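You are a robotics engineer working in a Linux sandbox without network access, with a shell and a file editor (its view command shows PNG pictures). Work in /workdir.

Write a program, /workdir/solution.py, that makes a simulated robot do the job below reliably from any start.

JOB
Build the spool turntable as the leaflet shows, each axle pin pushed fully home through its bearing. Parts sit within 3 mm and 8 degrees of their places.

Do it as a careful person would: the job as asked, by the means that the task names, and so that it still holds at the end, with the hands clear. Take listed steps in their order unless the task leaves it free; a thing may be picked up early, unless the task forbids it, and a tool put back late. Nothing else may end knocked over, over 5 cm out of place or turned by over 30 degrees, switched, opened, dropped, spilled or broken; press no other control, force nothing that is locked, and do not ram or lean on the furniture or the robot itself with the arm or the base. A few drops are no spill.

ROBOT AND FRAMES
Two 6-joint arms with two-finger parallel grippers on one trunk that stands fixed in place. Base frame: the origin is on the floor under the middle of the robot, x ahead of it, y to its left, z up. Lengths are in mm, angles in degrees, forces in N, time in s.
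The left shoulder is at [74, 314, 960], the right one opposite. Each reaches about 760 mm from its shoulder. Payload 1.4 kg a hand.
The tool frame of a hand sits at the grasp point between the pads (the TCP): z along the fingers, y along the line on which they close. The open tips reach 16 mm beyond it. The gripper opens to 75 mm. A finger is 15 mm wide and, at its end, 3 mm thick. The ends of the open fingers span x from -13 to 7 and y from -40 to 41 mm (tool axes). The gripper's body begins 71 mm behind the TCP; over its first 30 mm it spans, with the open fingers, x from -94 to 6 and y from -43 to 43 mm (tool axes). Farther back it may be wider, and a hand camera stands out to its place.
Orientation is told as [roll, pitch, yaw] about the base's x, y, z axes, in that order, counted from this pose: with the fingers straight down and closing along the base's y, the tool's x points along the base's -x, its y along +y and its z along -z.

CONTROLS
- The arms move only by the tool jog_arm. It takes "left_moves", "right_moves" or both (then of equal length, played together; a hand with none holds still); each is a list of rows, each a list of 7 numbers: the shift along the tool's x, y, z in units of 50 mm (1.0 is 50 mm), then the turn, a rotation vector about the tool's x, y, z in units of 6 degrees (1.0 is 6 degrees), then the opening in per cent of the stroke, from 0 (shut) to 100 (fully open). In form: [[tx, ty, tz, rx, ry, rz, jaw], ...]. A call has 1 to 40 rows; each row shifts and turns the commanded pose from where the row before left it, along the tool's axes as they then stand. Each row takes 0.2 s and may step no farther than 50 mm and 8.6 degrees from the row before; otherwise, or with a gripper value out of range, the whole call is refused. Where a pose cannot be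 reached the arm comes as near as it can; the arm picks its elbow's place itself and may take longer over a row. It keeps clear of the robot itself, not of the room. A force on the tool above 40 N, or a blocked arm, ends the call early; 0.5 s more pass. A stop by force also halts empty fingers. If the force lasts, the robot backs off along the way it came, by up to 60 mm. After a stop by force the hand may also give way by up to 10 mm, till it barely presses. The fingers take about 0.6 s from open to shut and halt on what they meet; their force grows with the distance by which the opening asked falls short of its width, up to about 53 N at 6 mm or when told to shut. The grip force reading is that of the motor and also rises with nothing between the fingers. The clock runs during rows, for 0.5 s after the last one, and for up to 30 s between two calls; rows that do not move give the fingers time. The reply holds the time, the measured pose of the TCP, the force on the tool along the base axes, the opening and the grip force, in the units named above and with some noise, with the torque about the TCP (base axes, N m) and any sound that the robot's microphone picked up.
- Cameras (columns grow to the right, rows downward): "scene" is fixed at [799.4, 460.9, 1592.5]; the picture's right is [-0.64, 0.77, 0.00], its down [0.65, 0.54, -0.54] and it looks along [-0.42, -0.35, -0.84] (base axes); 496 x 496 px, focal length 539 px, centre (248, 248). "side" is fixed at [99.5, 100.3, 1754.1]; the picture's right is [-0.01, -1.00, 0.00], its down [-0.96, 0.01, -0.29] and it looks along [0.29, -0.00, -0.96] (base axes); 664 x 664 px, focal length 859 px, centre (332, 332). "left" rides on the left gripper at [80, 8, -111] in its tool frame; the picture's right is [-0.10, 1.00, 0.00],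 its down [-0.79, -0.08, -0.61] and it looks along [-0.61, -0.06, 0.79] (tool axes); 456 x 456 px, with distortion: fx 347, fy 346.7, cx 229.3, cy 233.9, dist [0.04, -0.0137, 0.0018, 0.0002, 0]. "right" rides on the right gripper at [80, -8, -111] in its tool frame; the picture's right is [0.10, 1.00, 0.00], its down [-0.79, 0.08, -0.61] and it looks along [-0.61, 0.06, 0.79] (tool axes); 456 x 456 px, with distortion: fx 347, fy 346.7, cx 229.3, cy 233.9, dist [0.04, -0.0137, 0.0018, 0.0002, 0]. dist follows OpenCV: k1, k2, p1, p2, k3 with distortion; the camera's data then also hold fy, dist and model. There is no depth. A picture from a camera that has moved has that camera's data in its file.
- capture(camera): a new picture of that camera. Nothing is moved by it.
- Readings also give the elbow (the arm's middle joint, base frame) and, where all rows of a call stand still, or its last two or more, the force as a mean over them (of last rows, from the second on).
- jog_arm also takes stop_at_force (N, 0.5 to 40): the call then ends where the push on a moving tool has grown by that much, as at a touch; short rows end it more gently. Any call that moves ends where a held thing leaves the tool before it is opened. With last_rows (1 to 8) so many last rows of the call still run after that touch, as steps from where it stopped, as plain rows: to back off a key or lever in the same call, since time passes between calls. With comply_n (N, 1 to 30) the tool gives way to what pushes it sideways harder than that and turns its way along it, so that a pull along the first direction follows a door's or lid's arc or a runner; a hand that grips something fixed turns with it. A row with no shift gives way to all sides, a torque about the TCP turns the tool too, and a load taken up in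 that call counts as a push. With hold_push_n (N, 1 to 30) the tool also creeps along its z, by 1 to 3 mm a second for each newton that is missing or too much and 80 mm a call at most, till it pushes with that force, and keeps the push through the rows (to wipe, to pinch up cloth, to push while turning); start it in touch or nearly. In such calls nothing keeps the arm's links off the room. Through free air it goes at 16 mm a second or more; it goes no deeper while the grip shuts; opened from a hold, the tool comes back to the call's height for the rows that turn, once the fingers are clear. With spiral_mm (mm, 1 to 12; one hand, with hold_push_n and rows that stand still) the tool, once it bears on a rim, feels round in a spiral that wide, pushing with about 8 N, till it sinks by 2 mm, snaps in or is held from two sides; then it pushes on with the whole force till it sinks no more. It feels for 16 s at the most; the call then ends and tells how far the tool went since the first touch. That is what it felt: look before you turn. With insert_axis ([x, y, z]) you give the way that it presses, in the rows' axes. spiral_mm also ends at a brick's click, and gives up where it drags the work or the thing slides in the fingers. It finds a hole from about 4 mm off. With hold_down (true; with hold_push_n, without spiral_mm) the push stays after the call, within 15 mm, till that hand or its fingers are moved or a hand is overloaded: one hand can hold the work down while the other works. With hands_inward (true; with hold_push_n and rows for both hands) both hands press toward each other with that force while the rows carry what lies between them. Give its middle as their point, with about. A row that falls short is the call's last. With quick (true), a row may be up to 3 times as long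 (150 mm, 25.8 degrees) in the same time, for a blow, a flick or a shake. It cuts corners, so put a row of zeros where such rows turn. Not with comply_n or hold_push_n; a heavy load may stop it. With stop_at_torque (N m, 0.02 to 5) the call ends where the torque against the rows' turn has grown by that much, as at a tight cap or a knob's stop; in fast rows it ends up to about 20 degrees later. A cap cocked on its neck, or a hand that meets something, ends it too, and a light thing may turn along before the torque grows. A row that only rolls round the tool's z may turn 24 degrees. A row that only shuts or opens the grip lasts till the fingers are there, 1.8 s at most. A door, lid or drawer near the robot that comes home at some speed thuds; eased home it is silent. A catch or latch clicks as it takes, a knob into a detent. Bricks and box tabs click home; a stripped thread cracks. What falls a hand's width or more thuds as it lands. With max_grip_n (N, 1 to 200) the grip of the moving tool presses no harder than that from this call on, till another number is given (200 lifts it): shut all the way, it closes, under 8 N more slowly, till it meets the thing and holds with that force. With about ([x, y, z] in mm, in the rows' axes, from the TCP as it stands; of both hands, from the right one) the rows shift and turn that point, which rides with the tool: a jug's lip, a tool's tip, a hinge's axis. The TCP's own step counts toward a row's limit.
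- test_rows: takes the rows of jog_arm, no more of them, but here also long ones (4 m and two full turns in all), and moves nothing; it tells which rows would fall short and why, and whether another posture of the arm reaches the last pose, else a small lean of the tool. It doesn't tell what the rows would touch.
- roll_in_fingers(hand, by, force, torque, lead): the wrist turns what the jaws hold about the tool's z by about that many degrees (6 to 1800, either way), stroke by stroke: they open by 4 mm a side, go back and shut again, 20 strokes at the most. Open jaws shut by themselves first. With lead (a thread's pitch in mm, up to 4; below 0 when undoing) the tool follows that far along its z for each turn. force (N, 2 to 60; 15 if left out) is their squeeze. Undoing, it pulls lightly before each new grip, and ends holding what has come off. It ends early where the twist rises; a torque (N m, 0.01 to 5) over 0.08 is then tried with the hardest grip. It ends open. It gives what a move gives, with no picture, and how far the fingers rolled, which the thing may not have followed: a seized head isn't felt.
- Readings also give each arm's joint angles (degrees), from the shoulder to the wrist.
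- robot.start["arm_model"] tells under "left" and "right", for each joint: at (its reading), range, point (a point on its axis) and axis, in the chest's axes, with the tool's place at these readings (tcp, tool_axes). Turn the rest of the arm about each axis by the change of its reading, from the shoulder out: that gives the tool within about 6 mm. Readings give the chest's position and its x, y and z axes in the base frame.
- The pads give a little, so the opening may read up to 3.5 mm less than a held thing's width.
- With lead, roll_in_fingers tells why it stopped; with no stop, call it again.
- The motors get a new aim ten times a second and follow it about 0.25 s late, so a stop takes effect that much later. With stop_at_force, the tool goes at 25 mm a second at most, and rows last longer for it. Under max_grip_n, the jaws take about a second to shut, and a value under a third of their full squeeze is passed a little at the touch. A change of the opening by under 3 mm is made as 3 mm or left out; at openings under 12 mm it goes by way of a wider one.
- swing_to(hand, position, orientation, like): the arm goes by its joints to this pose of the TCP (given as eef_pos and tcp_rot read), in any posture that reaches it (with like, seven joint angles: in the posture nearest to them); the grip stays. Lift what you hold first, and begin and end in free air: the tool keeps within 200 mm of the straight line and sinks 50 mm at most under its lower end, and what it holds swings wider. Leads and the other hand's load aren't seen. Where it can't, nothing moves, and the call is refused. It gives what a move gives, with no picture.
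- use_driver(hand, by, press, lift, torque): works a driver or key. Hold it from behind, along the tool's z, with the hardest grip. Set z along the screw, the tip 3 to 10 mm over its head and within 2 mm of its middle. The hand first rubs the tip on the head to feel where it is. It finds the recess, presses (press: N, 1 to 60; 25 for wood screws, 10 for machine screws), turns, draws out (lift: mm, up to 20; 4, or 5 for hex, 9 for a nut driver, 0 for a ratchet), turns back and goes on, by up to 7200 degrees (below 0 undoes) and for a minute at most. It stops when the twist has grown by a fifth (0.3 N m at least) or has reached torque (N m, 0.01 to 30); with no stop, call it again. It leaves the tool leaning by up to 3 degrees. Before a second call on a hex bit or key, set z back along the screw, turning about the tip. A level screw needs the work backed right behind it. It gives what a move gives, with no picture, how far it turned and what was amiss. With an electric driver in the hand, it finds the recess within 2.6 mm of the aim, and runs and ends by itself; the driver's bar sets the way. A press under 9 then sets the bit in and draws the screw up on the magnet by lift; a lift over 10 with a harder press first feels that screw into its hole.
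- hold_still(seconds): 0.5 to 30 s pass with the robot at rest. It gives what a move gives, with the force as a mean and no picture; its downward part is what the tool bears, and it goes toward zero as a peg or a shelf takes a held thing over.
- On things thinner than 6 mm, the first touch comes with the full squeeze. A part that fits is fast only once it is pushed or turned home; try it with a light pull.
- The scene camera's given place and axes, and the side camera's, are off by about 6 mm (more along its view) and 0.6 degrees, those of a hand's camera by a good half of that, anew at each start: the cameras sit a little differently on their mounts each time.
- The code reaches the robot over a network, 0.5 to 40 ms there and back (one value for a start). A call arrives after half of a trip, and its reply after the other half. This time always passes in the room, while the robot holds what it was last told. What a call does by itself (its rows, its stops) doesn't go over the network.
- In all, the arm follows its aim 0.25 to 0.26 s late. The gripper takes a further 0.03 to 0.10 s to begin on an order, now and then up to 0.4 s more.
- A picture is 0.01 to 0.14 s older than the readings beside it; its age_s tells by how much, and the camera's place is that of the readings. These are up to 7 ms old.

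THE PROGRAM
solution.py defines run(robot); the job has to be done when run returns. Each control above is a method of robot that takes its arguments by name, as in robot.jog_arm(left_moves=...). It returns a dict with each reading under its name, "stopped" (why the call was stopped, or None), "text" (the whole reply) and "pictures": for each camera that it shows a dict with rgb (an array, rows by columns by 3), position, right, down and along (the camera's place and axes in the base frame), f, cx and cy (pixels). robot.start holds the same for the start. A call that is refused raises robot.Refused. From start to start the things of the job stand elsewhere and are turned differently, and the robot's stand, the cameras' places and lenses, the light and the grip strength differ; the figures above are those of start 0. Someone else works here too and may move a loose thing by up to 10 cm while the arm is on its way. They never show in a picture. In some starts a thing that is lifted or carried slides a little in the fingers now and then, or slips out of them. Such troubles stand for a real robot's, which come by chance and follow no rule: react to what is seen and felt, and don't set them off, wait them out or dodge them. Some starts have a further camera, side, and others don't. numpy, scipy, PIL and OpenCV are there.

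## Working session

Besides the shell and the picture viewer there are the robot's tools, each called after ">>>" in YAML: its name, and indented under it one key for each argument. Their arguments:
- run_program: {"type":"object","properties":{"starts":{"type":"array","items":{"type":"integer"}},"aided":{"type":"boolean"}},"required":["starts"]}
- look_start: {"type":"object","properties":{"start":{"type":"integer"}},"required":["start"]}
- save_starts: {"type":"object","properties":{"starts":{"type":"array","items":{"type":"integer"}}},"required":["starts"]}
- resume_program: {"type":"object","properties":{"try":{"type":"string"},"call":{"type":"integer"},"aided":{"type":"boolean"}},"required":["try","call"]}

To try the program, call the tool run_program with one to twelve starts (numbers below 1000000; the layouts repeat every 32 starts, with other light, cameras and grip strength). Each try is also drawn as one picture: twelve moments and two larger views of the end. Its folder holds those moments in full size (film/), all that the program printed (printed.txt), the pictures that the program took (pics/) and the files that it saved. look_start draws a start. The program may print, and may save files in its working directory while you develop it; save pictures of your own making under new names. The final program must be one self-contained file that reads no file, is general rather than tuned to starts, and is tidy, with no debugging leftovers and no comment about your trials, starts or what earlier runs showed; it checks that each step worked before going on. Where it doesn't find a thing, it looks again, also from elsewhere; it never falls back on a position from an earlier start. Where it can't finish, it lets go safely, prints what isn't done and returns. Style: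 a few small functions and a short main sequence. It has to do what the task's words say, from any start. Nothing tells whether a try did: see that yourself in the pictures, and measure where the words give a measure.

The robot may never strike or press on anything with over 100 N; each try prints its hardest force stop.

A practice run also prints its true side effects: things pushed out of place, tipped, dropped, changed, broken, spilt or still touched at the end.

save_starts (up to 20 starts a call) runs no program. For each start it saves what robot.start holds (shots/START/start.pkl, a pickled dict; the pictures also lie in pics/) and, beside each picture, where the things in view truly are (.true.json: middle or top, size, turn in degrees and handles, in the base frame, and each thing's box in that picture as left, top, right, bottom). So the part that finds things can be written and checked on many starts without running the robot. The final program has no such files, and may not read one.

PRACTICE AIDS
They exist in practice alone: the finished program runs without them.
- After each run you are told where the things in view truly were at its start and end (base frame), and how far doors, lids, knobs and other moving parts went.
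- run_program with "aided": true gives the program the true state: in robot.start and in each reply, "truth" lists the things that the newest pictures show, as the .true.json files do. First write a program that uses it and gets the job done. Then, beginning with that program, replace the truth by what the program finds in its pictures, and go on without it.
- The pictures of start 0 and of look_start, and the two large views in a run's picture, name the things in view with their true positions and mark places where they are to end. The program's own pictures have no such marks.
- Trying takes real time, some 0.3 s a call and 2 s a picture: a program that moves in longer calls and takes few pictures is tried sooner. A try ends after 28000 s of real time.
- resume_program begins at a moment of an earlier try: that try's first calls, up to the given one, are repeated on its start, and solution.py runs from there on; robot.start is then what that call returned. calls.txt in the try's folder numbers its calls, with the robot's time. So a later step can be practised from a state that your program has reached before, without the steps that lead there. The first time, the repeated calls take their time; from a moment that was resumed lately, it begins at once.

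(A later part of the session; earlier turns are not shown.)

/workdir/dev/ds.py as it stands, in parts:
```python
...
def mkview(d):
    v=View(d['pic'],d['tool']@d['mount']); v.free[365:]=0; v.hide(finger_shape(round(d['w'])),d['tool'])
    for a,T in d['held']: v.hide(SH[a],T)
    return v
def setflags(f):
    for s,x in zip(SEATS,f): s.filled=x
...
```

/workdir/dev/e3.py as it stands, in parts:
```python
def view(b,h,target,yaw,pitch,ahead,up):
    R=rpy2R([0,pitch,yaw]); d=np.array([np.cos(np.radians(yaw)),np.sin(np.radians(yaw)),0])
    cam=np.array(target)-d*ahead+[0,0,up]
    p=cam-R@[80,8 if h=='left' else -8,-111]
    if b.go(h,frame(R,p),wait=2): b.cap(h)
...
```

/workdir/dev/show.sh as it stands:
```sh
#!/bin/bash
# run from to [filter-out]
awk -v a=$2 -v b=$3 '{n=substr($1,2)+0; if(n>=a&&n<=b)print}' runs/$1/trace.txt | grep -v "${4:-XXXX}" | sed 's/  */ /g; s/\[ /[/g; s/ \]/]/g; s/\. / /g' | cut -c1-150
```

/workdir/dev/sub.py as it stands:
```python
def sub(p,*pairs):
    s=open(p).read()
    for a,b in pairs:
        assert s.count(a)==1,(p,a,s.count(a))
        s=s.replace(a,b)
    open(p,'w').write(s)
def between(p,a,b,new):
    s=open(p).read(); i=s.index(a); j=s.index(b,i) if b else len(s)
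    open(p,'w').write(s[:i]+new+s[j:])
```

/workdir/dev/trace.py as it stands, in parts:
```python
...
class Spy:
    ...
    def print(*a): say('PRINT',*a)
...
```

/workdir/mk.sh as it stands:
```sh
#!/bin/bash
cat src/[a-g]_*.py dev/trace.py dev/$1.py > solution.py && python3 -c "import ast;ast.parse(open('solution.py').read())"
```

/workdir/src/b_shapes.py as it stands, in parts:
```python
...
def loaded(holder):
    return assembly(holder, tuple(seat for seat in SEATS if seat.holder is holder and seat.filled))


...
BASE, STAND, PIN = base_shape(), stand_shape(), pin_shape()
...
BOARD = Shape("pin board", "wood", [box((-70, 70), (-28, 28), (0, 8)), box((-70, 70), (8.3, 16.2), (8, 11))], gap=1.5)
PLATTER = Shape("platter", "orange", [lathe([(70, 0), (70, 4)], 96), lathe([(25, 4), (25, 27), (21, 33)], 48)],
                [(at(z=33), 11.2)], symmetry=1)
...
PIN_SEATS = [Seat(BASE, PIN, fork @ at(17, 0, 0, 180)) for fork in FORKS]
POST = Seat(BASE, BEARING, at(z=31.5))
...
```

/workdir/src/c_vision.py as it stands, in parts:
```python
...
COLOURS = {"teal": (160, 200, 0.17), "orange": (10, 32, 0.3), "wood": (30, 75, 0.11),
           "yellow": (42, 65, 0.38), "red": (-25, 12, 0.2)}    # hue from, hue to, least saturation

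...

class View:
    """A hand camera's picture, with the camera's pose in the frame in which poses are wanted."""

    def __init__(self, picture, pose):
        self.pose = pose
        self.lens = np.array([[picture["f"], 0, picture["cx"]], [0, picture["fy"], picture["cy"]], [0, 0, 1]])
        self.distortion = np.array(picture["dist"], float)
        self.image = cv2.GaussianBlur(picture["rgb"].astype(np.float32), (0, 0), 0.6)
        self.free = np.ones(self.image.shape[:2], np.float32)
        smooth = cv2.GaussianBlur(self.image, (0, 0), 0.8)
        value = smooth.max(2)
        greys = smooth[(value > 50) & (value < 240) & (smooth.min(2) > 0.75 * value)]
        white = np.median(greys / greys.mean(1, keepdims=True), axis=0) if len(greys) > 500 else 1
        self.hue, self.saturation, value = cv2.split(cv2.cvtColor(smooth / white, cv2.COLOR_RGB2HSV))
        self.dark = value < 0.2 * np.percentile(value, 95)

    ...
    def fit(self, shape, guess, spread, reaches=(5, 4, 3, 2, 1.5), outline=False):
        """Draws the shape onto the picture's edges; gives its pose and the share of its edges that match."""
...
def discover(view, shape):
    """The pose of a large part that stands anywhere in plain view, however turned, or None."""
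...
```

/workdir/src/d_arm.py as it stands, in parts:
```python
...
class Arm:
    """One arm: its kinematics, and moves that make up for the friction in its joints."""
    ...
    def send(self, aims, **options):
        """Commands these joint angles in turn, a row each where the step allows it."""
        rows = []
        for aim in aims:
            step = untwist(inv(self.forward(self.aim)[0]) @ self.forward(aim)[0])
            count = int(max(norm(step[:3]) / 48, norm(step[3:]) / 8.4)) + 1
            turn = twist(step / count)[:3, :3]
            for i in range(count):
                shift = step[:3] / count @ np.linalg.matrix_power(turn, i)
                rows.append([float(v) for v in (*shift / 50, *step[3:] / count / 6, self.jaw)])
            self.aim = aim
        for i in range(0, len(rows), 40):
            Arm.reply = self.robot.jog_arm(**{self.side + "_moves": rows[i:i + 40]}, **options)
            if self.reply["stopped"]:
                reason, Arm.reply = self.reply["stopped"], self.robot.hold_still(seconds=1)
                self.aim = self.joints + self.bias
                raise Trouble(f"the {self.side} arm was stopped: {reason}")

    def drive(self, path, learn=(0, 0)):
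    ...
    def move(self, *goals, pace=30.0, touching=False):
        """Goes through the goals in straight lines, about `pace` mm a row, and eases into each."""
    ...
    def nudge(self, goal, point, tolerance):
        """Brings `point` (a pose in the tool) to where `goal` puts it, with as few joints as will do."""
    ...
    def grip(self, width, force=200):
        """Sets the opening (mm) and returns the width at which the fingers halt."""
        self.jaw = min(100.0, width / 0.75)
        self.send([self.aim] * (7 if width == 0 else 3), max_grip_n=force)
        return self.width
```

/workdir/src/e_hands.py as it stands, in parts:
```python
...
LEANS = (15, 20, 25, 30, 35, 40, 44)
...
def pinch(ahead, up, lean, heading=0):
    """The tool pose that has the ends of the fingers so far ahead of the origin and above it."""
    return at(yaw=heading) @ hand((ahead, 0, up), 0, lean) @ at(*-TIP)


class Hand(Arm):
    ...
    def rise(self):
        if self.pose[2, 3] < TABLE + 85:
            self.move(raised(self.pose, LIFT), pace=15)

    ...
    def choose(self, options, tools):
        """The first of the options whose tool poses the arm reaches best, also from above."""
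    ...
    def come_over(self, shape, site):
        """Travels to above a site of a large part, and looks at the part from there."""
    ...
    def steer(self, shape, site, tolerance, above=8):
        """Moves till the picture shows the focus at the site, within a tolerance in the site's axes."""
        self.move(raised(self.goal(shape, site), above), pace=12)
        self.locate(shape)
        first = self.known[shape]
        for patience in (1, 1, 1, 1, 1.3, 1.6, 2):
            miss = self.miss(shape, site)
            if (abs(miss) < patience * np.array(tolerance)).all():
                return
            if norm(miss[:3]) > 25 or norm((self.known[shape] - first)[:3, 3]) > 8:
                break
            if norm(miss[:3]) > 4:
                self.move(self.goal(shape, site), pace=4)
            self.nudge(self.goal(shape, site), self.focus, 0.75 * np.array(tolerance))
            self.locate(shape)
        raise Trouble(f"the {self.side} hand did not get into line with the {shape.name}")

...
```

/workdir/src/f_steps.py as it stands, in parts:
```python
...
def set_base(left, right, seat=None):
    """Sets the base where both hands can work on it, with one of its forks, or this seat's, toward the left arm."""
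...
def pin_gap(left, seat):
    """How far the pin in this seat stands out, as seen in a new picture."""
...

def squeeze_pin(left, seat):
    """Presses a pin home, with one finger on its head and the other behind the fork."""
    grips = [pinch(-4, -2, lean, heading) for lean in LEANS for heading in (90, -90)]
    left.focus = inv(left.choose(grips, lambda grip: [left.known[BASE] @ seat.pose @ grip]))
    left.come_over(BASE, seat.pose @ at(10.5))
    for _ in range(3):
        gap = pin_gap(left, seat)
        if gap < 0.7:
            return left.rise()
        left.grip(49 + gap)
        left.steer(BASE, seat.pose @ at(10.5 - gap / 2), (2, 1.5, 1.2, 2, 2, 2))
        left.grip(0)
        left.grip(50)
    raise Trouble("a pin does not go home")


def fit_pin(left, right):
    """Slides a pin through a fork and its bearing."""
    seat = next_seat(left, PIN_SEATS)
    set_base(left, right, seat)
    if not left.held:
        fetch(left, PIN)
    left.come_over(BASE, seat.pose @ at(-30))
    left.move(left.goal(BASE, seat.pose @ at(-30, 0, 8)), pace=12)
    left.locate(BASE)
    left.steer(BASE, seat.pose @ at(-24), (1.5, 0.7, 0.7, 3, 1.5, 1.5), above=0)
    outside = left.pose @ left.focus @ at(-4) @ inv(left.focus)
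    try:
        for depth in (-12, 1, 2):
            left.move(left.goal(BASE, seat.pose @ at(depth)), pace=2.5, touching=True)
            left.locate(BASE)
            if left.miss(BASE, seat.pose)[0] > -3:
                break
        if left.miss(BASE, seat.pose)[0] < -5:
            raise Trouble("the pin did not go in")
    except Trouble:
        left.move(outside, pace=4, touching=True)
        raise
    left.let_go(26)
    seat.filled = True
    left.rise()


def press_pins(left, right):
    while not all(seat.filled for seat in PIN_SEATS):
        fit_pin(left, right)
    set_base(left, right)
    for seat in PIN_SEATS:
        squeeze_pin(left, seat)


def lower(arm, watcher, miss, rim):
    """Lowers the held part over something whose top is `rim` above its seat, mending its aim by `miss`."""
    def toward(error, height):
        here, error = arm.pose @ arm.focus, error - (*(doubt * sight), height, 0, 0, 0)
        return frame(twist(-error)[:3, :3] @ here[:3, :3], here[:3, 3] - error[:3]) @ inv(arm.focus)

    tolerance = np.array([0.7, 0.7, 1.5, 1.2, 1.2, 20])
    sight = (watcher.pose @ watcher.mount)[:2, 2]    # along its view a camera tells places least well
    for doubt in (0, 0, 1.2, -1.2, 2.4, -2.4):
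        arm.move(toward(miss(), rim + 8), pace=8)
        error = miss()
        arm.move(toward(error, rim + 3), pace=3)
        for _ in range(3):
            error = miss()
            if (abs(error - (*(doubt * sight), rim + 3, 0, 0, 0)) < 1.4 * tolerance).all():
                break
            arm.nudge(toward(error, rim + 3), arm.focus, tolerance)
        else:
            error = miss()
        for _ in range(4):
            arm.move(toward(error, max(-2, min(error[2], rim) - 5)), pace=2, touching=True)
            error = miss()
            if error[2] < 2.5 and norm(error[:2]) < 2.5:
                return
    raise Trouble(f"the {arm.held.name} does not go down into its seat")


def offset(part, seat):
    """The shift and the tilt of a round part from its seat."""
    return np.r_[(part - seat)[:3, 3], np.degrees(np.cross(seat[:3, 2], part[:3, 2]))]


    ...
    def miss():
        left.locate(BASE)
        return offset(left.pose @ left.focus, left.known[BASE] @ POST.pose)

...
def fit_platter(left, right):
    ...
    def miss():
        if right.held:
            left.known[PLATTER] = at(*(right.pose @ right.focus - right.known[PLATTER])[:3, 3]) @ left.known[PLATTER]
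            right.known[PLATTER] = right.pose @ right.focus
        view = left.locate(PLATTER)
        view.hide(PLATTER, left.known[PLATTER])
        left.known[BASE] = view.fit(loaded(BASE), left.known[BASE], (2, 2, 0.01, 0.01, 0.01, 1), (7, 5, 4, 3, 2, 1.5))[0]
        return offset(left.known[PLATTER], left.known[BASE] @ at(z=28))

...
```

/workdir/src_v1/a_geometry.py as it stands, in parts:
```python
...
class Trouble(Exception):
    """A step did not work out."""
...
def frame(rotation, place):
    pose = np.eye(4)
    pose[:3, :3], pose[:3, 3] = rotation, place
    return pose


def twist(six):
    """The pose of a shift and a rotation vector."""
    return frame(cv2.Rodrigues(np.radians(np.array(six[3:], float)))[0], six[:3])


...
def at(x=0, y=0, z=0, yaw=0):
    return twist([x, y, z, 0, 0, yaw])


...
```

```bash
cd /workdir && cat > /tmp/e.py <<'E'
exec(open('dev/sub.py').read())
sub('src/c_vision.py',
('"yellow": (42, 65, 0.38)','"yellow": (36, 66, 0.24)'),
('''class View:
''','''def white_point(image):
    """The commonest pale tint, which is that of the grey table."""
    value = image.max(2)
    pale = np.vstack([image[(value > 50) & (value < 240) & (image.min(2) > 0.6 * value)][::9], np.ones(3)])
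    tints = pale / pale.mean(1, keepdims=True)
    kinds, counts = np.unique((40 * tints).round(), axis=0, return_counts=True)
    return np.median(tints[norm(tints - kinds[counts.argmax()] / 40, axis=1) < 0.05], axis=0).astype(np.float32)


class View:
'''),
('''        value = smooth.max(2)
        greys = smooth[(value > 50) & (value < 240) & (smooth.min(2) > 0.75 * value)]
        white = np.median(greys / greys.mean(1, keepdims=True), axis=0) if len(greys) > 500 else 1
        self.hue, self.saturation, value = cv2.split(cv2.cvtColor(smooth / white, cv2.COLOR_RGB2HSV))
''','''        self.hue, self.saturation, value = cv2.split(cv2.cvtColor(smooth / white_point(smooth), cv2.COLOR_RGB2HSV))
'''))
sub('src/d_arm.py',
('''                reason, Arm.reply = self.reply["stopped"], self.robot.hold_still(seconds=1)
                self.aim = self.joints + self.bias
                raise Trouble(f"the {self.side} arm was stopped: {reason}")
''','''                self.aim = self.joints
                raise Trouble(f"the {self.side} arm was stopped: {self.reply['stopped']}")
'''))
sub('src/e_hands.py',("for patience in (1, 1, 1, 1, 1.3, 1.6, 2):","for patience in (1, 1, 1, 1, 1.3, 1.3, 1.6, 1.6, 2, 2):"))
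between('src/f_steps.py','def squeeze_pin','def fit_pin','''def squeeze_pin(left, seat, allowed):
    """Presses a pin that stands out too far, with one finger on its head and the other behind the fork."""
    grips = [pinch(-4, -2, lean, heading) for lean in LEANS for heading in (90, -90)]
    left.focus = inv(left.choose(grips, lambda grip: [left.known[BASE] @ seat.pose @ grip]))
    left.come_over(BASE, seat.pose @ at(10.5))
    gap = pin_gap(left, seat)
    if gap > allowed:
        left.grip(49 + gap)
        left.steer(BASE, seat.pose @ at(10.5 - gap / 2), (2, 1.5, 1.2, 2, 2, 2))
        for force in (6, 200, 6):    # a sudden squeeze or release would jolt the base
            left.grip(0, force)
        left.grip(50, 6)
        left.rise()
    return gap > allowed


''')
between('src/f_steps.py','def press_pins','def lower','''def press_pins(left, right):
    """Goes round the forks till a whole round finds every pin home."""
    while not all(seat.filled for seat in PIN_SEATS):
        fit_pin(left, right)
    set_base(left, right)
    for allowed in (0.6, 0.9, 1.2, 1.5, 1.5):
        if not any([squeeze_pin(left, seat, allowed) for seat in PIN_SEATS]):
            return
    raise Trouble("a pin does not go home")


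''')
sub('src/f_steps.py',("(1.5, 0.7, 0.7, 3, 1.5, 1.5), above=0)","(1.5, 0.9, 0.8, 3, 1.5, 1.5), above=0)"))
E
python3 /tmp/e.py; dev/show.sh 019_start9035 330 500 "nudge\|held" | tail -75
```

```text
[332] track platter q0.88 [375.7 60.1 767.5 -0.1 0.1 50.] moved [0.4 -0.9 0.3 0 0.3 0.]
[332] offset [0.9 -2.5 10.2 -0.1 0 -0.] true [-3 0 13.]
[335] track platter q0.91 [375.4 61.5 768.6 0.4 -0 50.] moved [-0.5 0 -0.1 0.5 -0.2 0.]
[335] offset [0.6 -1.2 11.2 0.3 0.3 -0.] true [-2 1 14.]
[337] track platter q0.92 [376.6 61.4 762 0.1 -0 50.] moved [-0.4 -0.7 -0 -0.3 -0 0.]
[337] offset [1.8 -1.1 4.6 0.1 0 -0.] true [-1 1 7.]
[339] track platter q0.90 [376.9 61.4 761.2 0 -0.1 50.] moved [0.1 0 -0 -0 -0 0.]
[339] offset [2.3 -1.3 3.8 0.1 -0 0.] true [-1 0 6.]
[341] track platter q0.90 [377.5 61.2 760.7 -0.1 -0.1 50.] moved [0.1 -0.6 0 -0.2 -0 0.]
[341] offset [2.7 -1.6 3.3 -0 -0.1 0.] true [0 0 6.]
[343] track platter q0.89 [376.5 61.8 758.9 0.1 -0.2 50.] moved [-0.4 0.1 0.2 0.3 -0.2 0.]
[343] offset [2.3 -1.7 1.5 0.3 -0 0.] true [-1 1 4.]
[344] track platter q0.89 [376.6 61.8 758.9 0.1 -0.2 50.] moved [0.1 -0 0 0 -0 0.]
[344] offset [2.2 -1.6 1.5 0.3 -0.1 0.] true [-1 1 4.]
[346] track platter q0.91 [372.6 62.8 768.7 0.2 0.7 50.] moved [-0.1 0.5 -0.6 0 1 -0.]
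[346] offset [-1.5 -0.5 11.3 -0.4 0.6 -0.] true [-5 2 14.]
[348] track platter q0.91 [372.9 63.3 766 0.2 0.3 50.] moved [0.1 -0.4 -0.1 0 -0.4 0.]
[348] offset [-1.2 -0.1 8.6 -0.1 0.3 -0.] true [-5 2 11.]
[350] track platter q0.89 [374.6 66.1 764.3 0.2 -0.7 50.] moved [-0.1 0.3 0.4 0.1 -1 0.]
[350] offset [0.4 2.7 7 0.7 -0.2 0.] true [-3 5 9.]
[352] track platter q0.89 [374 66.5 764.2 -0 -0.6 50.] moved [0 0.5 -0.1 -0.3 0 0.]
[352] offset [-0.2 3 6.8 0.5 -0.4 0.] true [-3 5 9.]
[354] track platter q0.90 [374.3 66.5 764.1 -0.1 -0.6 50.] moved [0.3 0.1 0.1 -0 -0 0.]
[354] offset [-0.2 2.9 6.8 0.5 -0.5 0.] true [-3 5 9.]
[356] track platter q0.90 [374.4 66.4 764 -0.1 -0.6 50.] moved [-0 0.5 -0 -0 0 -0.]
[356] offset [-0 2.8 6.6 0.4 -0.5 0.] true [-3 5 9.]
[357] track platter q0.90 [374.4 66.4 764 -0.1 -0.6 50.] moved [0 0 0 -0 0 -0.]
[357] offset [0 2.8 6.7 0.4 -0.5 0.] true [-3 5 9.]
[359] track platter q0.92 [374.6 63.8 773.2 -0.2 -0.2 50.] moved [-0 0.9 -0 -0.1 0.5 0.]
[359] offset [0.2 0.3 15.8 0 -0.2 0.] true [-3 3 18.]
[361] track platter q0.92 [378 63.4 772.6 -0.2 -0.6 50.] moved [0.3 -0.8 0.5 -0 -0.5 0.]
[361] offset [3.6 -0.2 15.2 0.4 -0.6 0.] true [0 2 18.]
[363] track platter q0.90 [376.3 62.2 767.5 -0 -0.1 50.] moved [0 0.2 -0.3 0.2 0.6 -0.]
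[363] offset [1.9 -1.3 10.2 0 -0 0.] true [-1 1 12.]
[365] track platter q0.90 [377 62.8 761.8 -0 -0.3 50.] moved [0 -0.2 0.1 -0 -0.2 0.]
[365] offset [2.4 -0.7 4.4 0.2 -0.2 0.] true [-1 2 7.]
[367] track platter q0.87 [376.2 61.1 755.3 -0.1 0.3 50.] moved [-0.2 0.5 -0.1 -0.1 0.6 -0.]
[367] offset [2.1 -2.2 -2.1 -0.3 0.1 -0.] true [0 0 0.]
[369] track platter q0.86 [376.3 61.6 755.3 -0 0.2 50.] moved [-0 -0.4 -0.2 0.1 -0.1 0.]
[369] offset [2.3 -1.8 -2.1 -0.2 0.1 -0.] true [0 0 0.]
[371] track platter q0.86 [376.3 61.8 755.4 -0 0.2 50.] moved [0.1 -0 0 0 -0 0.]
[371] offset [2.2 -1.6 -2 -0.1 0.1 -0.] true [0 1 0.]
[372] track platter q0.86 [376.3 61.7 755.4 -0 0.2 50.] moved [0 -0 -0 0 0 -0.]
[372] offset [2.3 -1.6 -2 -0.1 0.1 -0.] true [0 1 0.]
[374] track platter q0.90 [373.7 62.8 768.6 0 0.5 50.] moved [-0.1 -1.3 -0.4 0 0.4 -0.]
[374] offset [-0 -0.4 11.2 -0.4 0.4 -0.] true [-3 2 13.]
[376] track platter q0.91 [371.4 64 766.3 0.2 0.2 50.] moved [-0.2 0.4 0.3 0.1 -0.3 0.]
[376] offset [-2.4 0.8 8.9 -0.1 0.3 -0.] true [-5 3 11.]
[378] track platter q0.89 [373.6 65.8 763.2 -0.1 -0.6 50.] moved [0.1 -0.2 0.1 -0.2 -0.8 0.]
[378] offset [-0.2 2.3 5.8 0.4 -0.4 0.] true [-3 5 8.]
[380] track platter q0.87 [373.4 66.7 763.4 0 -0.7 50.] moved [0.1 -0.1 0.3 0.1 -0.1 0.]
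[380] offset [-0.5 3.3 6 0.5 -0.4 0.] true [-4 6 8.]
[382] track platter q0.90 [373.4 67.1 763.7 0 -0.7 50.] moved [-0.1 0.1 0 -0 -0 0.]
[382] offset [-0.4 3.6 6.4 0.6 -0.5 0.] true [-3 6 9.]
[384] track platter q0.89 [372.6 66.3 762.6 0 -0.5 50.] moved [-0 0.2 -0.3 0 0.3 -0.]
[384] offset [-1.2 3 5.2 0.4 -0.3 0.] true [-4 5 8.]
[384] TROUBLE in lower : the platter does not go down into its seat
[384] PRINT Trying again: the platter does not go down into its seat.
[385] = watch_base ['left']
[386] grip left 0 -> 0.0 44.2
[388] track base q0.65 [376.2 64.5 726.6 0.6 0.2 24.6] moved [2.6 0.1 -2.7 0.6 0.2 0.3]
[389] = lower ['right', 'left', '', '']
[390] track platter q0.91 [385.9 62.7 803.7 0.4 -0.1 50.7] moved [0.9 -7.6 -2.9 0.6 1 -0.]
[390] offset [8.1 -0.1 47.3 0.3 0.3 0.] true [8 -1 47.]
[392] track platter q0.93 [378.8 61.1 771.5 0.4 -0 50.7] moved [-0.8 -1.5 -0.2 0.1 0 0.]
[392] offset [1.1 -1.7 15.1 0.3 0.3 0.] true [1 -2 15.]
[394] track platter q0.93 [378 63.3 766.9 0 -0.2 50.7] moved [0.1 0.3 -0.2 -0.4 -0.2 0.]
[394] offset [0.2 0.5 10.5 0.2 -0.1 0.] true [-1 1 10.]
[396] track platter q0.96 [377.7 63.1 758.4 0.1 -0.1 50.7] moved [-0.4 0.2 -0 0 0.1 -0.]
[396] offset [-0.1 0.3 2 0.1 -0 0.] true [-1 0 2.]
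[396] letgo platter [-0.7, 0.2, -0.6]
[397] grip right 75 -> 75.0 0.0
[399] track platter q0.95 [377.6 63.4 756.3 -0.3 0 50.7] moved [0.2 0.3 -2.1 -0.4 0.1 -0.]
[399] offset [-0 0.2 -0.1 -0.2 -0.3 -0.] true [-1 1 0.]
[402] END 778.3
```

```bash
cd /workdir && cat > /tmp/e.py <<'E'
exec(open('dev/sub.py').read())
between('src/f_steps.py','def lower','def offset','''def line_of_sight(watcher):
    """The direction from a hand's camera to the centre post; along it, places are seen least well."""
    ray = (watcher.known[BASE] @ POST.pose - watcher.pose @ watcher.mount)[:3, 3]
    return ray / norm(ray)


def seated(watcher, error):
    sight = line_of_sight(watcher)
    return norm(np.cross(error[:3], sight)) < 2.2 and abs(error[:3] @ sight) < 6 and norm(error[3:]) < 4


def lower(arm, watcher, miss, rim):
    """Lowers the held part over something whose top is `rim` above its seat, mending its aim by `miss`."""
    def toward(error, height):
        here, error = arm.pose @ arm.focus, error - (*aside, height, 0, 0, 0)
        return frame(twist(-error)[:3, :3] @ here[:3, :3], here[:3, 3] - error[:3]) @ inv(arm.focus)

    tolerance = np.array([0.7, 0.7, 1.5, 1.2, 1.2, 20])
    for doubt in (0, 0, 1.3, -1.3, 2.6, -2.6):
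        aside = doubt * line_of_sight(watcher)[:2]
        for height, pace in ((28, 10), (12, 6), (3, 3)):
            arm.move(toward(miss(), rim + height), pace=pace)
        error = miss()
        for _ in range(3):
            if (abs(error - (*aside, rim + 3, 0, 0, 0)) < 1.4 * tolerance).all():
                break
            arm.nudge(toward(error, rim + 3), arm.focus, tolerance)
            error = miss()
        for _ in range(3):
            arm.move(toward(error, max(-2, min(error[2], rim) - 5)), pace=2, touching=True)
            error = miss()
            if seated(watcher, error):
                return
    raise Trouble(f"the {arm.held.name} does not go down into its seat")


''')
sub('src/f_steps.py',
('''        left.known[BASE] = view.fit(loaded(BASE), left.known[BASE], (2, 2, 0.01, 0.01, 0.01, 1), (7, 5, 4, 3, 2, 1.5))[0]
''','''        shaded = (left.known[PLATTER] - left.known[BASE])[2, 3] < 55
        spread = (2, 2, 0.01, 0.01, 0.01, 1) if shaded else (6, 6, 5, 1.5, 1.5, 2)
        left.known[BASE] = view.fit(loaded(BASE), left.known[BASE], spread, (7, 5, 4, 3, 2, 1.5))[0]
'''),
('''    error = miss()
    if norm(error[:3]) > 3.5 or norm(error[3:]) > 3:
''','''    if not seated(left, miss()):
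'''))
E
python3 /tmp/e.py; ./mk.sh m1; cat > /tmp/t.py <<'E'
import sys; sys.path.insert(0,'dev')
exec(open("dev/ds.py").read().split("if __name__")[0])
for d in pickle.load(open('/tmp/ds_019_start8010.pkl','rb'))[:14]:
    setflags([True]*7+[False]*7); t=time.time(); v=mkview(d); t=time.time()-t
    print(d['n'],d['side'],'%.2f'%t,[discover(v,s) is not None for s in (BASE,STAND,BOARD,PLATTER)])
E
python3 /tmp/t.py
```

```text
3 right 0.04 [True, False, False, True]
6 left 0.03 [False, True, True, False]
8 left 0.03 [True, True, True, False]
10 left 0.03 [False, True, False, False]
12 left 0.03 [False, True, True, False]
16 right 0.03 [True, False, False, False]
18 right 0.02 [True, False, False, False]
20 right 0.02 [True, False, False, False]
25 right 0.03 [True, False, True, False]
29 left 0.04 [False, True, False, False]
32 left 0.03 [False, False, True, False]
34 left 0.03 [True, True, True, False]
36 left 0.03 [False, True, False, False]
38 left 0.03 [True, False, True, False]
```

>>> run_program:
  starts: [3208,3214,3215,3216,3217,3218,3219,3221,3222,3223,3224,3225]
  aided: true

```text
start 3208: the program ran to its end; ended at 742 s after 350 calls; force stops 0; side effects: none; picture: runs/020_start3208/film.png
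truly, at the start (base frame, mm): teal turntable base middle [510.0, 8.0, 748.0], turned 166.0 degrees; skate bearing middle [567.0, 315.0, 750.0], turned -156.0 degrees; yellow axle pin middle [416.0, 319.0, 745.0], turned -64.0 degrees; skate bearing middle [559.0, 269.0, 750.0], turned -156.0 degrees; yellow axle pin middle [436.0, 278.0, 745.0], turned -64.0 degrees; skate bearing middle [551.0, 224.0, 750.0], turned -157.0 degrees; yellow axle pin middle [457.0, 236.0, 745.0], turned -64.0 degrees; skate bearing middle [543.0, 181.0, 751.0], turned -100.0 degrees; orange spool platter middle [520.0, -257.0, 746.0], turned 163.0 degrees; knurled collar middle [400.0, 750.0, 736.0], turned -90.0 degrees; red scrap tray middle [510.0, 570.0, 741.0], turned -90.0 degrees; pin board middle [436.0, 278.0, 736.0], turned -64.0 degrees
truly, at the end (base frame, mm): teal turntable base middle [435.0, 43.0, 748.0], turned 53.0 degrees; skate bearing middle [399.0, 70.0, 746.0], turned 53.0 degrees; yellow axle pin middle [429.0, -10.0, 746.0], turned -4.0 degrees; skate bearing middle [430.0, -3.0, 746.0], turned -7.0 degrees; yellow axle pin middle [393.0, 74.0, 747.0], turned -127.0 degrees; skate bearing middle [478.0, 61.0, 746.0], turned -67.0 degrees; yellow axle pin middle [484.0, 64.0, 746.0], turned 114.0 degrees; skate bearing middle [435.0, 43.0, 761.0], turned -119.0 degrees; orange spool platter middle [435.0, 43.0, 774.0], turned -161.0 degrees; pin board middle [436.0, 278.0, 736.0], turned -64.0 degrees; red scrap tray middle [510.0, 570.0, 741.0], turned -90.0 degrees; bearing stand middle [554.0, 248.0, 741.0], turned -101.0 degrees

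start 3214: the program ran to its end; ended at 712 s after 325 calls; force stops 0; side effects: none; picture: runs/020_start3214/film.png
truly, at the start (base frame, mm): teal turntable base middle [386.0, -46.0, 748.0], turned -107.0 degrees; skate bearing middle [508.0, 99.0, 750.0], turned -131.0 degrees; yellow axle pin middle [341.0, 192.0, 745.0], turned -77.0 degrees; skate bearing middle [520.0, 54.0, 750.0], turned -131.0 degrees; yellow axle pin middle [351.0, 147.0, 745.0], turned -77.0 degrees; skate bearing middle [532.0, 10.0, 750.0], turned -132.0 degrees; yellow axle pin middle [361.0, 102.0, 745.0], turned -77.0 degrees; skate bearing middle [544.0, -32.0, 751.0], turned -75.0 degrees; orange spool platter middle [487.0, -339.0, 746.0], turned -44.0 degrees; knurled collar middle [400.0, 650.0, 736.0], turned -90.0 degrees; blue silicone sock middle [470.0, 600.0, 744.0], turned -90.0 degrees; red scrap tray middle [510.0, 470.0, 741.0], turned -90.0 degrees; orange cooling duct middle [560.0, 610.0, 748.0], turned -90.0 degrees; bearing stand middle [526.0, 33.0, 741.0], turned -75.0 degrees; pin board middle [351.0, 147.0, 736.0], turned -77.0 degrees; winder leaflet middle [731.0, -290.0, 863.0], turned 90.0 degrees
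truly, at the end (base frame, mm): teal turntable base middle [378.0, -52.0, 748.0], turned 39.0 degrees; skate bearing middle [424.0, -44.0, 746.0], turned -81.0 degrees; yellow axle pin middle [430.0, -44.0, 747.0], turned 99.0 degrees; skate bearing middle [349.0, -16.0, 746.0], turned 39.0 degrees; yellow axle pin middle [344.0, -11.0, 746.0], turned -139.0 degrees; skate bearing middle [362.0, -95.0, 746.0], turned 159.0 degrees; yellow axle pin middle [359.0, -102.0, 746.0], turned -22.0 degrees; skate bearing middle [378.0, -52.0, 761.0], turned -87.0 degrees; orange spool platter middle [378.0, -52.0, 774.0], turned 0.0 degrees; pin board middle [351.0, 147.0, 736.0], turned -77.0 degrees; red scrap tray middle [510.0, 470.0, 741.0], turned -90.0 degrees; blue silicone sock middle [470.0, 600.0, 744.0], turned -90.0 degrees; knurled collar middle [400.0, 650.0, 736.0], turned -90.0 degrees; orange cooling duct middle [560.0, 610.0, 748.0], turned -90.0 degrees

start 3215: the program ran to its end; ended at 787 s after 370 calls; force stops 0; side effects: none; picture: runs/020_start3215/film.png
truly, at the start (base frame, mm): teal turntable base middle [537.0, 15.0, 748.0], turned 29.0 degrees; skate bearing middle [583.0, 331.0, 750.0], turned -147.0 degrees; yellow axle pin middle [486.0, 255.0, 745.0], turned -115.0 degrees; skate bearing middle [582.0, 285.0, 750.0], turned -148.0 degrees; yellow axle pin middle [467.0, 213.0, 745.0], turned -115.0 degrees; skate bearing middle [580.0, 239.0, 750.0], turned -148.0 degrees; yellow axle pin middle [447.0, 171.0, 745.0], turned -115.0 degrees; skate bearing middle [579.0, 195.0, 751.0], turned -92.0 degrees; orange spool platter middle [555.0, -168.0, 746.0], turned 165.0 degrees; pin board middle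 [466.0, 213.0, 736.0], turned -115.0 degrees; bearing stand middle [581.0, 263.0, 741.0], turned -92.0 degrees
truly, at the end (base frame, mm): teal turntable base middle [467.0, 25.0, 748.0], turned -67.0 degrees; skate bearing middle [462.0, -20.0, 746.0], turned 173.0 degrees; yellow axle pin middle [461.0, -28.0, 746.0], turned -9.0 degrees; skate bearing middle [430.0, 53.0, 746.0], turned 53.0 degrees; yellow axle pin middle [425.0, 57.0, 746.0], turned -130.0 degrees; skate bearing middle [509.0, 43.0, 746.0], turned 113.0 degrees; yellow axle pin middle [516.0, 46.0, 746.0], turned 112.0 degrees; skate bearing middle [467.0, 25.0, 761.0], turned -115.0 degrees; orange spool platter middle [467.0, 26.0, 774.0], turned -170.0 degrees; pin board middle [466.0, 213.0, 736.0], turned -115.0 degrees; bearing stand middle [582.0, 264.0, 741.0], turned -91.0 degrees; red scrap tray middle [610.0, 570.0, 741.0], turned -90.0 degrees

start 3216: the program ran to its end; ended at 778 s after 370 calls; force stops 0; side effects: none; picture: runs/020_start3216/film.png
truly, at the start (base frame, mm): teal turntable base middle [431.0, 129.0, 748.0], turned -114.0 degrees; skate bearing middle [483.0, 427.0, 750.0], turned -127.0 degrees; yellow axle pin middle [371.0, 433.0, 745.0], turned -81.0 degrees; skate bearing middle [498.0, 384.0, 750.0], turned -127.0 degrees; yellow axle pin middle [378.0, 388.0, 745.0], turned -81.0 degrees; skate bearing middle [513.0, 340.0, 750.0], turned -128.0 degrees; yellow axle pin middle [386.0, 342.0, 745.0], turned -81.0 degrees; skate bearing middle [527.0, 298.0, 751.0], turned -71.0 degrees; orange spool platter middle [457.0, -101.0, 746.0], turned 4.0 degrees; pin board middle [378.0, 388.0, 736.0], turned -81.0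 degrees; bearing stand middle [505.0, 363.0, 741.0], turned -71.0 degrees; red scrap tray middle [460.0, 670.0, 741.0], turned -90.0 degrees; turntable leaflet middle [679.0, 335.0, 863.0], turned -90.0 degrees
truly, at the end (base frame, mm): teal turntable base middle [390.0, 65.0, 748.0], turned 56.0 degrees; skate bearing middle [352.0, 91.0, 746.0], turned 56.0 degrees; yellow axle pin middle [437.0, 88.0, 746.0], turned 114.0 degrees; skate bearing middle [431.0, 85.0, 746.0], turned -66.0 degrees; yellow axle pin middle [346.0, 95.0, 746.0], turned -125.0 degrees; skate bearing middle [386.0, 20.0, 746.0], turned -4.0 degrees; yellow axle pin middle [386.0, 12.0, 746.0], turned -3.0 degrees; skate bearing middle [389.0, 65.0, 761.0], turned -104.0 degrees; orange spool platter middle [389.0, 66.0, 774.0], turned 27.0 degrees; pin board middle [378.0, 388.0, 736.0], turned -81.0 degrees; bearing stand middle [504.0, 363.0, 741.0], turned -72.0 degrees; red scrap tray middle [460.0, 670.0, 741.0], turned -90.0 degrees; turntable leaflet middle [679.0, 335.0, 863.0], turned -90.0 degrees

start 3217: the program ran to its end; ended at 735 s after 349 calls; force stops 0; side effects: none; picture: runs/020_start3217/film.png
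truly, at the start (base frame, mm): teal turntable base middle [465.0, 146.0, 748.0], turned 110.0 degrees; skate bearing middle [660.0, 279.0, 750.0], turned -168.0 degrees; yellow axle pin middle [478.0, 389.0, 745.0], turned -90.0 degrees; skate bearing middle [643.0, 236.0, 750.0], turned -168.0 degrees; yellow axle pin middle [478.0, 343.0, 745.0], turned -90.0 degrees; skate bearing middle [626.0, 193.0, 750.0], turned -169.0 degrees; yellow axle pin middle [478.0, 297.0, 745.0], turned -90.0 degrees; skate bearing middle [609.0, 152.0, 751.0], turned -112.0 degrees; orange spool platter middle [523.0, -93.0, 746.0], turned 27.0 degrees; pin board middle [477.0, 343.0, 736.0], turned -90.0 degrees; bearing stand middle [635.0, 215.0, 741.0], turned -112.0 degrees
truly, at the end (base frame, mm): teal turntable base middle [451.0, 72.0, 748.0], turned -180.0 degrees; skate bearing middle [491.0, 95.0, 746.0], turned -60.0 degrees; yellow axle pin middle [497.0, 99.0, 746.0], turned 119.0 degrees; skate bearing middle [411.0, 95.0, 746.0], turned -119.0 degrees; yellow axle pin middle [405.0, 98.0, 747.0], turned -118.0 degrees; skate bearing middle [452.0, 26.0, 746.0], turned -180.0 degrees; yellow axle pin middle [451.0, 19.0, 746.0], turned 1.0 degrees; skate bearing middle [451.0, 72.0, 761.0], turned -131.0 degrees; orange spool platter middle [451.0, 73.0, 774.0], turned 46.0 degrees; pin board middle [477.0, 343.0, 736.0], turned -90.0 degrees

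start 3218: the program ran to its end; ended at 745 s after 344 calls; force stops 0; side effects: none; picture: runs/020_start3218/film.png
truly, at the start (base frame, mm): teal turntable base middle [423.0, 21.0, 748.0], turned 99.0 degrees; skate bearing middle [482.0, 324.0, 750.0], turned -142.0 degrees; yellow axle pin middle [358.0, 286.0, 745.0], turned -92.0 degrees; skate bearing middle [484.0, 279.0, 750.0], turned -143.0 degrees; yellow axle pin middle [356.0, 240.0, 745.0], turned -92.0 degrees; skate bearing middle [487.0, 233.0, 750.0], turned -143.0 degrees; yellow axle pin middle [354.0, 194.0, 745.0], turned -92.0 degrees; skate bearing middle [489.0, 189.0, 751.0], turned -87.0 degrees; orange spool platter middle [462.0, -200.0, 746.0], turned -156.0 degrees; pin board middle [356.0, 240.0, 736.0], turned -92.0 degrees; bearing stand middle [486.0, 257.0, 741.0], turned -87.0 degrees; red scrap tray middle [510.0, 570.0, 741.0], turned -90.0 degrees
truly, at the end (base frame, mm): teal turntable base middle [413.0, 28.0, 748.0], turned -74.0 degrees; skate bearing middle [380.0, 60.0, 746.0], turned 46.0 degrees; yellow axle pin middle [400.0, -24.0, 746.0], turned -16.0 degrees; skate bearing middle [402.0, -17.0, 746.0], turned -14.0 degrees; yellow axle pin middle [374.0, 64.0, 746.0], turned -131.0 degrees; skate bearing middle [457.0, 41.0, 746.0], turned -75.0 degrees; yellow axle pin middle [464.0, 43.0, 746.0], turned 106.0 degrees; skate bearing middle [412.0, 28.0, 761.0], turned -110.0 degrees; orange spool platter middle [412.0, 28.0, 774.0], turned -127.0 degrees; pin board middle [356.0, 240.0, 736.0], turned -92.0 degrees; bearing stand middle [485.0, 257.0, 741.0], turned -87.0 degrees; red scrap tray middle [510.0, 570.0,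 741.0], turned -90.0 degrees

start 3219: the program ran to its end; ended at 249 s after 121 calls; force stops 0; side effects: none; picture: runs/020_start3219/film.png
truly, at the start (base frame, mm): teal turntable base middle [344.0, 65.0, 748.0], turned 122.0 degrees; skate bearing middle [532.0, 249.0, 750.0], turned -166.0 degrees; yellow axle pin middle [303.0, 315.0, 745.0], turned -93.0 degrees; skate bearing middle [517.0, 206.0, 750.0], turned -166.0 degrees; yellow axle pin middle [301.0, 269.0, 745.0], turned -93.0 degrees; skate bearing middle [501.0, 163.0, 750.0], turned -167.0 degrees; yellow axle pin middle [298.0, 223.0, 745.0], turned -93.0 degrees; skate bearing middle [486.0, 121.0, 751.0], turned -110.0 degrees; orange spool platter middle [370.0, -216.0, 746.0], turned 168.0 degrees; pin board middle [300.0, 269.0, 736.0], turned -93.0 degrees; bearing stand middle [509.0, 185.0, 741.0], turned -110.0 degrees; turntable leaflet middle [679.0, 285.0, 863.0], turned -90.0 degrees; red scrap tray middle [460.0, 620.0, 741.0], turned -90.0 degrees
truly, at the end (base frame, mm): teal turntable base middle [375.0, 35.0, 748.0], turned 173.0 degrees; skate bearing middle [369.0, -10.0, 747.0], turned -7.0 degrees; yellow axle pin middle [303.0, 315.0, 745.0], turned -93.0 degrees; skate bearing middle [417.0, 53.0, 746.0], turned 113.0 degrees; yellow axle pin middle [301.0, 269.0, 745.0], turned -93.0 degrees; skate bearing middle [338.0, 64.0, 747.0], turned -127.0 degrees; yellow axle pin middle [298.0, 223.0, 745.0], turned -93.0 degrees; skate bearing middle [486.0, 121.0, 751.0], turned -110.0 degrees; orange spool platter middle [370.0, -216.0, 746.0], turned 168.0 degrees; pin board middle [300.0, 269.0, 736.0], turned -93.0 degrees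; red scrap tray middle [460.0, 620.0, 741.0], turned -90.0 degrees; bearing stand middle [509.0, 184.0, 741.0], turned -110.0 degrees; turntable leaflet middle [679.0, 285.0, 863.0], turned -90.0 degrees

start 3221: the program ran to its end; ended at 779 s after 364 calls; force stops 0; side effects: none; picture: runs/020_start3221/film.png
truly, at the start (base frame, mm): teal turntable base middle [538.0, 36.0, 748.0], turned -158.0 degrees; skate bearing middle [666.0, 208.0, 750.0], turned -146.0 degrees; yellow axle pin middle [456.0, 279.0, 745.0], turned -64.0 degrees; skate bearing middle [666.0, 162.0, 750.0], turned -146.0 degrees; yellow axle pin middle [476.0, 237.0, 745.0], turned -64.0 degrees; skate bearing middle [666.0, 116.0, 750.0], turned -147.0 degrees; yellow axle pin middle [496.0, 196.0, 745.0], turned -64.0 degrees; skate bearing middle [666.0, 72.0, 751.0], turned -90.0 degrees; orange spool platter middle [529.0, -253.0, 746.0], turned -23.0 degrees; pin board middle [476.0, 237.0, 736.0], turned -64.0 degrees; bearing stand middle [666.0, 140.0, 741.0], turned -90.0 degrees
truly, at the end (base frame, mm): teal turntable base middle [477.0, 17.0, 748.0], turned -65.0 degrees; skate bearing middle [439.0, 43.0, 746.0], turned -124.0 degrees; yellow axle pin middle [525.0, 40.0, 746.0], turned 117.0 degrees; skate bearing middle [518.0, 36.0, 746.0], turned -65.0 degrees; yellow axle pin middle [433.0, 47.0, 746.0], turned -121.0 degrees; skate bearing middle [473.0, -29.0, 746.0], turned 175.0 degrees; yellow axle pin middle [473.0, -36.0, 746.0], turned -3.0 degrees; skate bearing middle [477.0, 17.0, 761.0], turned -105.0 degrees; orange spool platter middle [477.0, 17.0, 774.0], turned 5.0 degrees; pin board middle [476.0, 237.0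, 736.0], turned -64.0 degrees; red scrap tray middle [610.0, 570.0, 741.0], turned -90.0 degrees

start 3222: the program ran to its end; ended at 108 s after 43 calls; force stops 0; side effects: none; picture: runs/020_start3222/film.png
truly, at the start (base frame, mm): teal turntable base middle [493.0, -44.0, 748.0], turned -33.0 degrees; skate bearing middle [617.0, 287.0, 750.0], turned -141.0 degrees; yellow axle pin middle [474.0, 185.0, 745.0], turned -94.0 degrees; skate bearing middle [621.0, 241.0, 750.0], turned -141.0 degrees; yellow axle pin middle [471.0, 140.0, 745.0], turned -94.0 degrees; skate bearing middle [625.0, 195.0, 750.0], turned -142.0 degrees; yellow axle pin middle [468.0, 94.0, 745.0], turned -94.0 degrees; skate bearing middle [629.0, 151.0, 751.0], turned -85.0 degrees; orange spool platter middle [528.0, -281.0, 746.0], turned -23.0 degrees; pin board middle [470.0, 140.0, 736.0], turned -94.0 degrees; knurled collar middle [450.0, 700.0, 736.0], turned -90.0 degrees; red scrap tray middle [560.0, 520.0, 741.0], turned -90.0 degrees; blue silicone sock middle [520.0, 650.0, 744.0], turned -90.0 degrees
truly, at the end (base frame, mm): teal turntable base middle [508.0, -42.0, 748.0], turned -69.0 degrees; skate bearing middle [617.0, 287.0, 750.0], turned 0.0 degrees; yellow axle pin middle [474.0, 185.0, 745.0], turned -94.0 degrees; skate bearing middle [621.0, 241.0, 750.0], turned 11.0 degrees; yellow axle pin middle [471.0, 140.0, 745.0], turned -94.0 degrees; skate bearing middle [625.0, 194.0, 750.0], turned 7.0 degrees; yellow axle pin middle [468.0, 94.0, 745.0], turned -94.0 degrees; skate bearing middle [629.0, 151.0, 751.0], turned -85.0 degrees; orange spool platter middle [528.0, -281.0, 746.0], turned -23.0 degrees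; pin board middle [470.0, 140.0, 736.0], turned -94.0 degrees; red scrap tray middle [560.0, 520.0, 741.0], turned -90.0 degrees; blue silicone sock middle [520.0, 650.0, 744.0], turned -90.0 degrees; knurled collar middle [450.0, 700.0, 736.0], turned -90.0 degrees

start 3223: the program ran to its end; ended at 193 s after 89 calls; force stops 0; side effects: none; picture: runs/020_start3223/film.png
truly, at the start (base frame, mm): teal turntable base middle [401.0, 114.0, 748.0], turned 158.0 degrees; skate bearing middle [438.0, 407.0, 750.0], turned -124.0 degrees; yellow axle pin middle [327.0, 367.0, 745.0], turned -109.0 degrees; skate bearing middle [455.0, 365.0, 750.0], turned -124.0 degrees; yellow axle pin middle [312.0, 324.0, 745.0], turned -109.0 degrees; skate bearing middle [472.0, 322.0, 750.0], turned -125.0 degrees; yellow axle pin middle [297.0, 280.0, 745.0], turned -109.0 degrees; skate bearing middle [489.0, 281.0, 751.0], turned -68.0 degrees; orange spool platter middle [392.0, -134.0, 746.0], turned -65.0 degrees; pin board middle [311.0, 324.0, 736.0], turned -109.0 degrees; bearing stand middle [463.0, 344.0, 741.0], turned -68.0 degrees
truly, at the end (base frame, mm): teal turntable base middle [401.0, 97.0, 748.0], turned 177.0 degrees; skate bearing middle [407.0, 132.0, 738.0], turned -89.0 degrees; yellow axle pin middle [327.0, 367.0, 745.0], turned -109.0 degrees; skate bearing middle [442.0, 118.0, 747.0], turned -64.0 degrees; yellow axle pin middle [312.0, 324.0, 745.0], turned -109.0 degrees; skate bearing middle [363.0, 122.0, 747.0], turned -123.0 degrees; yellow axle pin middle [297.0, 280.0, 745.0], turned -109.0 degrees; skate bearing middle [489.0, 282.0, 751.0], turned -68.0 degrees; orange spool platter middle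 [392.0, -134.0, 746.0], turned -65.0 degrees; pin board middle [311.0, 324.0, 736.0], turned -109.0 degrees; bearing stand middle [463.0, 345.0, 741.0], turned -68.0 degrees; red scrap tray middle [460.0, 670.0, 741.0], turned -90.0 degrees; turntable leaflet middle [679.0, 335.0, 863.0], turned -90.0 degrees

start 3224: the program ran to its end; ended at 838 s after 396 calls; force stops 0; side effects: none; picture: runs/020_start3224/film.png
truly, at the start (base frame, mm): teal turntable base middle [418.0, 76.0, 748.0], turned -103.0 degrees; skate bearing middle [556.0, 368.0, 750.0], turned -155.0 degrees; yellow axle pin middle [443.0, 311.0, 745.0], turned -108.0 degrees; skate bearing middle [549.0, 322.0, 750.0], turned -156.0 degrees; yellow axle pin middle [428.0, 267.0, 745.0], turned -108.0 degrees; skate bearing middle [541.0, 277.0, 750.0], turned -156.0 degrees; yellow axle pin middle [414.0, 223.0, 745.0], turned -108.0 degrees; skate bearing middle [534.0, 234.0, 751.0], turned -99.0 degrees; orange spool platter middle [453.0, -127.0, 746.0], turned -75.0 degrees; pin board middle [428.0, 267.0, 736.0], turned -108.0 degrees; bearing stand middle [545.0, 301.0, 741.0], turned -99.0 degrees; turntable leaflet middle [729.0, 285.0, 863.0], turned -90.0 degrees; red scrap tray middle [510.0, 620.0, 741.0], turned -90.0 degrees
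truly, at the end (base frame, mm): teal turntable base middle [418.0, 72.0, 748.0], turned 174.0 degrees; skate bearing middle [380.0, 99.0, 746.0], turned 54.0 degrees; yellow axle pin middle [412.0, 20.0, 747.0], turned -6.0 degrees; skate bearing middle [413.0, 26.0, 746.0], turned -5.0 degrees; yellow axle pin middle [374.0, 103.0, 746.0], turned -124.0 degrees; skate bearing middle [459.0, 91.0, 747.0], turned 119.0 degrees; yellow axle pin middle [466.0, 94.0, 746.0], turned 116.0 degrees; skate bearing middle [417.0, 72.0, 761.0], turned -124.0 degrees; orange spool platter middle [417.0, 73.0, 774.0], turned -55.0 degrees; pin board middle [428.0, 267.0, 736.0], turned -108.0 degrees; bearing stand middle [543.0, 302.0, 741.0], turned -101.0 degrees; red scrap tray middle [510.0, 620.0, 741.0], turned -90.0 degrees

start 3225: the program ran to its end; ended at 665 s after 309 calls; force stops 0; side effects: none; picture: runs/020_start3225/film.png
truly, at the start (base frame, mm): teal turntable base middle [501.0, 47.0, 748.0], turned 54.0 degrees; skate bearing middle [573.0, 322.0, 750.0], turned -154.0 degrees; yellow axle pin middle [421.0, 287.0, 745.0], turned -66.0 degrees; skate bearing middle [566.0, 276.0, 750.0], turned -154.0 degrees; yellow axle pin middle [440.0, 245.0, 745.0], turned -66.0 degrees; skate bearing middle [560.0, 231.0, 750.0], turned -155.0 degrees; yellow axle pin middle [458.0, 203.0, 745.0], turned -66.0 degrees; skate bearing middle [554.0, 187.0, 751.0], turned -98.0 degrees; orange spool platter middle [494.0, -252.0, 746.0], turned 43.0 degrees; pin board middle [439.0, 245.0, 736.0], turned -66.0 degrees; bearing stand middle [563.0, 254.0, 741.0], turned -98.0 degrees; turntable leaflet middle [729.0, 235.0,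 863.0], turned -90.0 degrees; red scrap tray middle [510.0, 570.0, 741.0], turned -90.0 degrees
truly, at the end (base frame, mm): teal turntable base middle [384.0, 74.0, 748.0], turned -68.0 degrees; skate bearing middle [348.0, 102.0, 746.0], turned 52.0 degrees; yellow axle pin middle [376.0, 22.0, 746.0], turned -11.0 degrees; skate bearing middle [378.0, 29.0, 746.0], turned -8.0 degrees; yellow axle pin middle [342.0, 107.0, 747.0], turned -128.0 degrees; skate bearing middle [427.0, 92.0, 746.0], turned 112.0 degrees; yellow axle pin middle [433.0, 94.0, 747.0], turned 112.0 degrees; skate bearing middle [384.0, 74.0, 761.0], turned -116.0 degrees; orange spool platter middle [384.0, 75.0, 774.0], turned 86.0 degrees; pin board middle [439.0, 245.0, 736.0], turned -66.0 degrees; red scrap tray middle [510.0, 570.0, 741.0], turned -90.0 degrees; bearing stand middle [562.0, 256.0, 741.0], turned -98.0 degrees; blue silicone sock middle [470.0, 700.0, 744.0], turned -90.0 degrees
```

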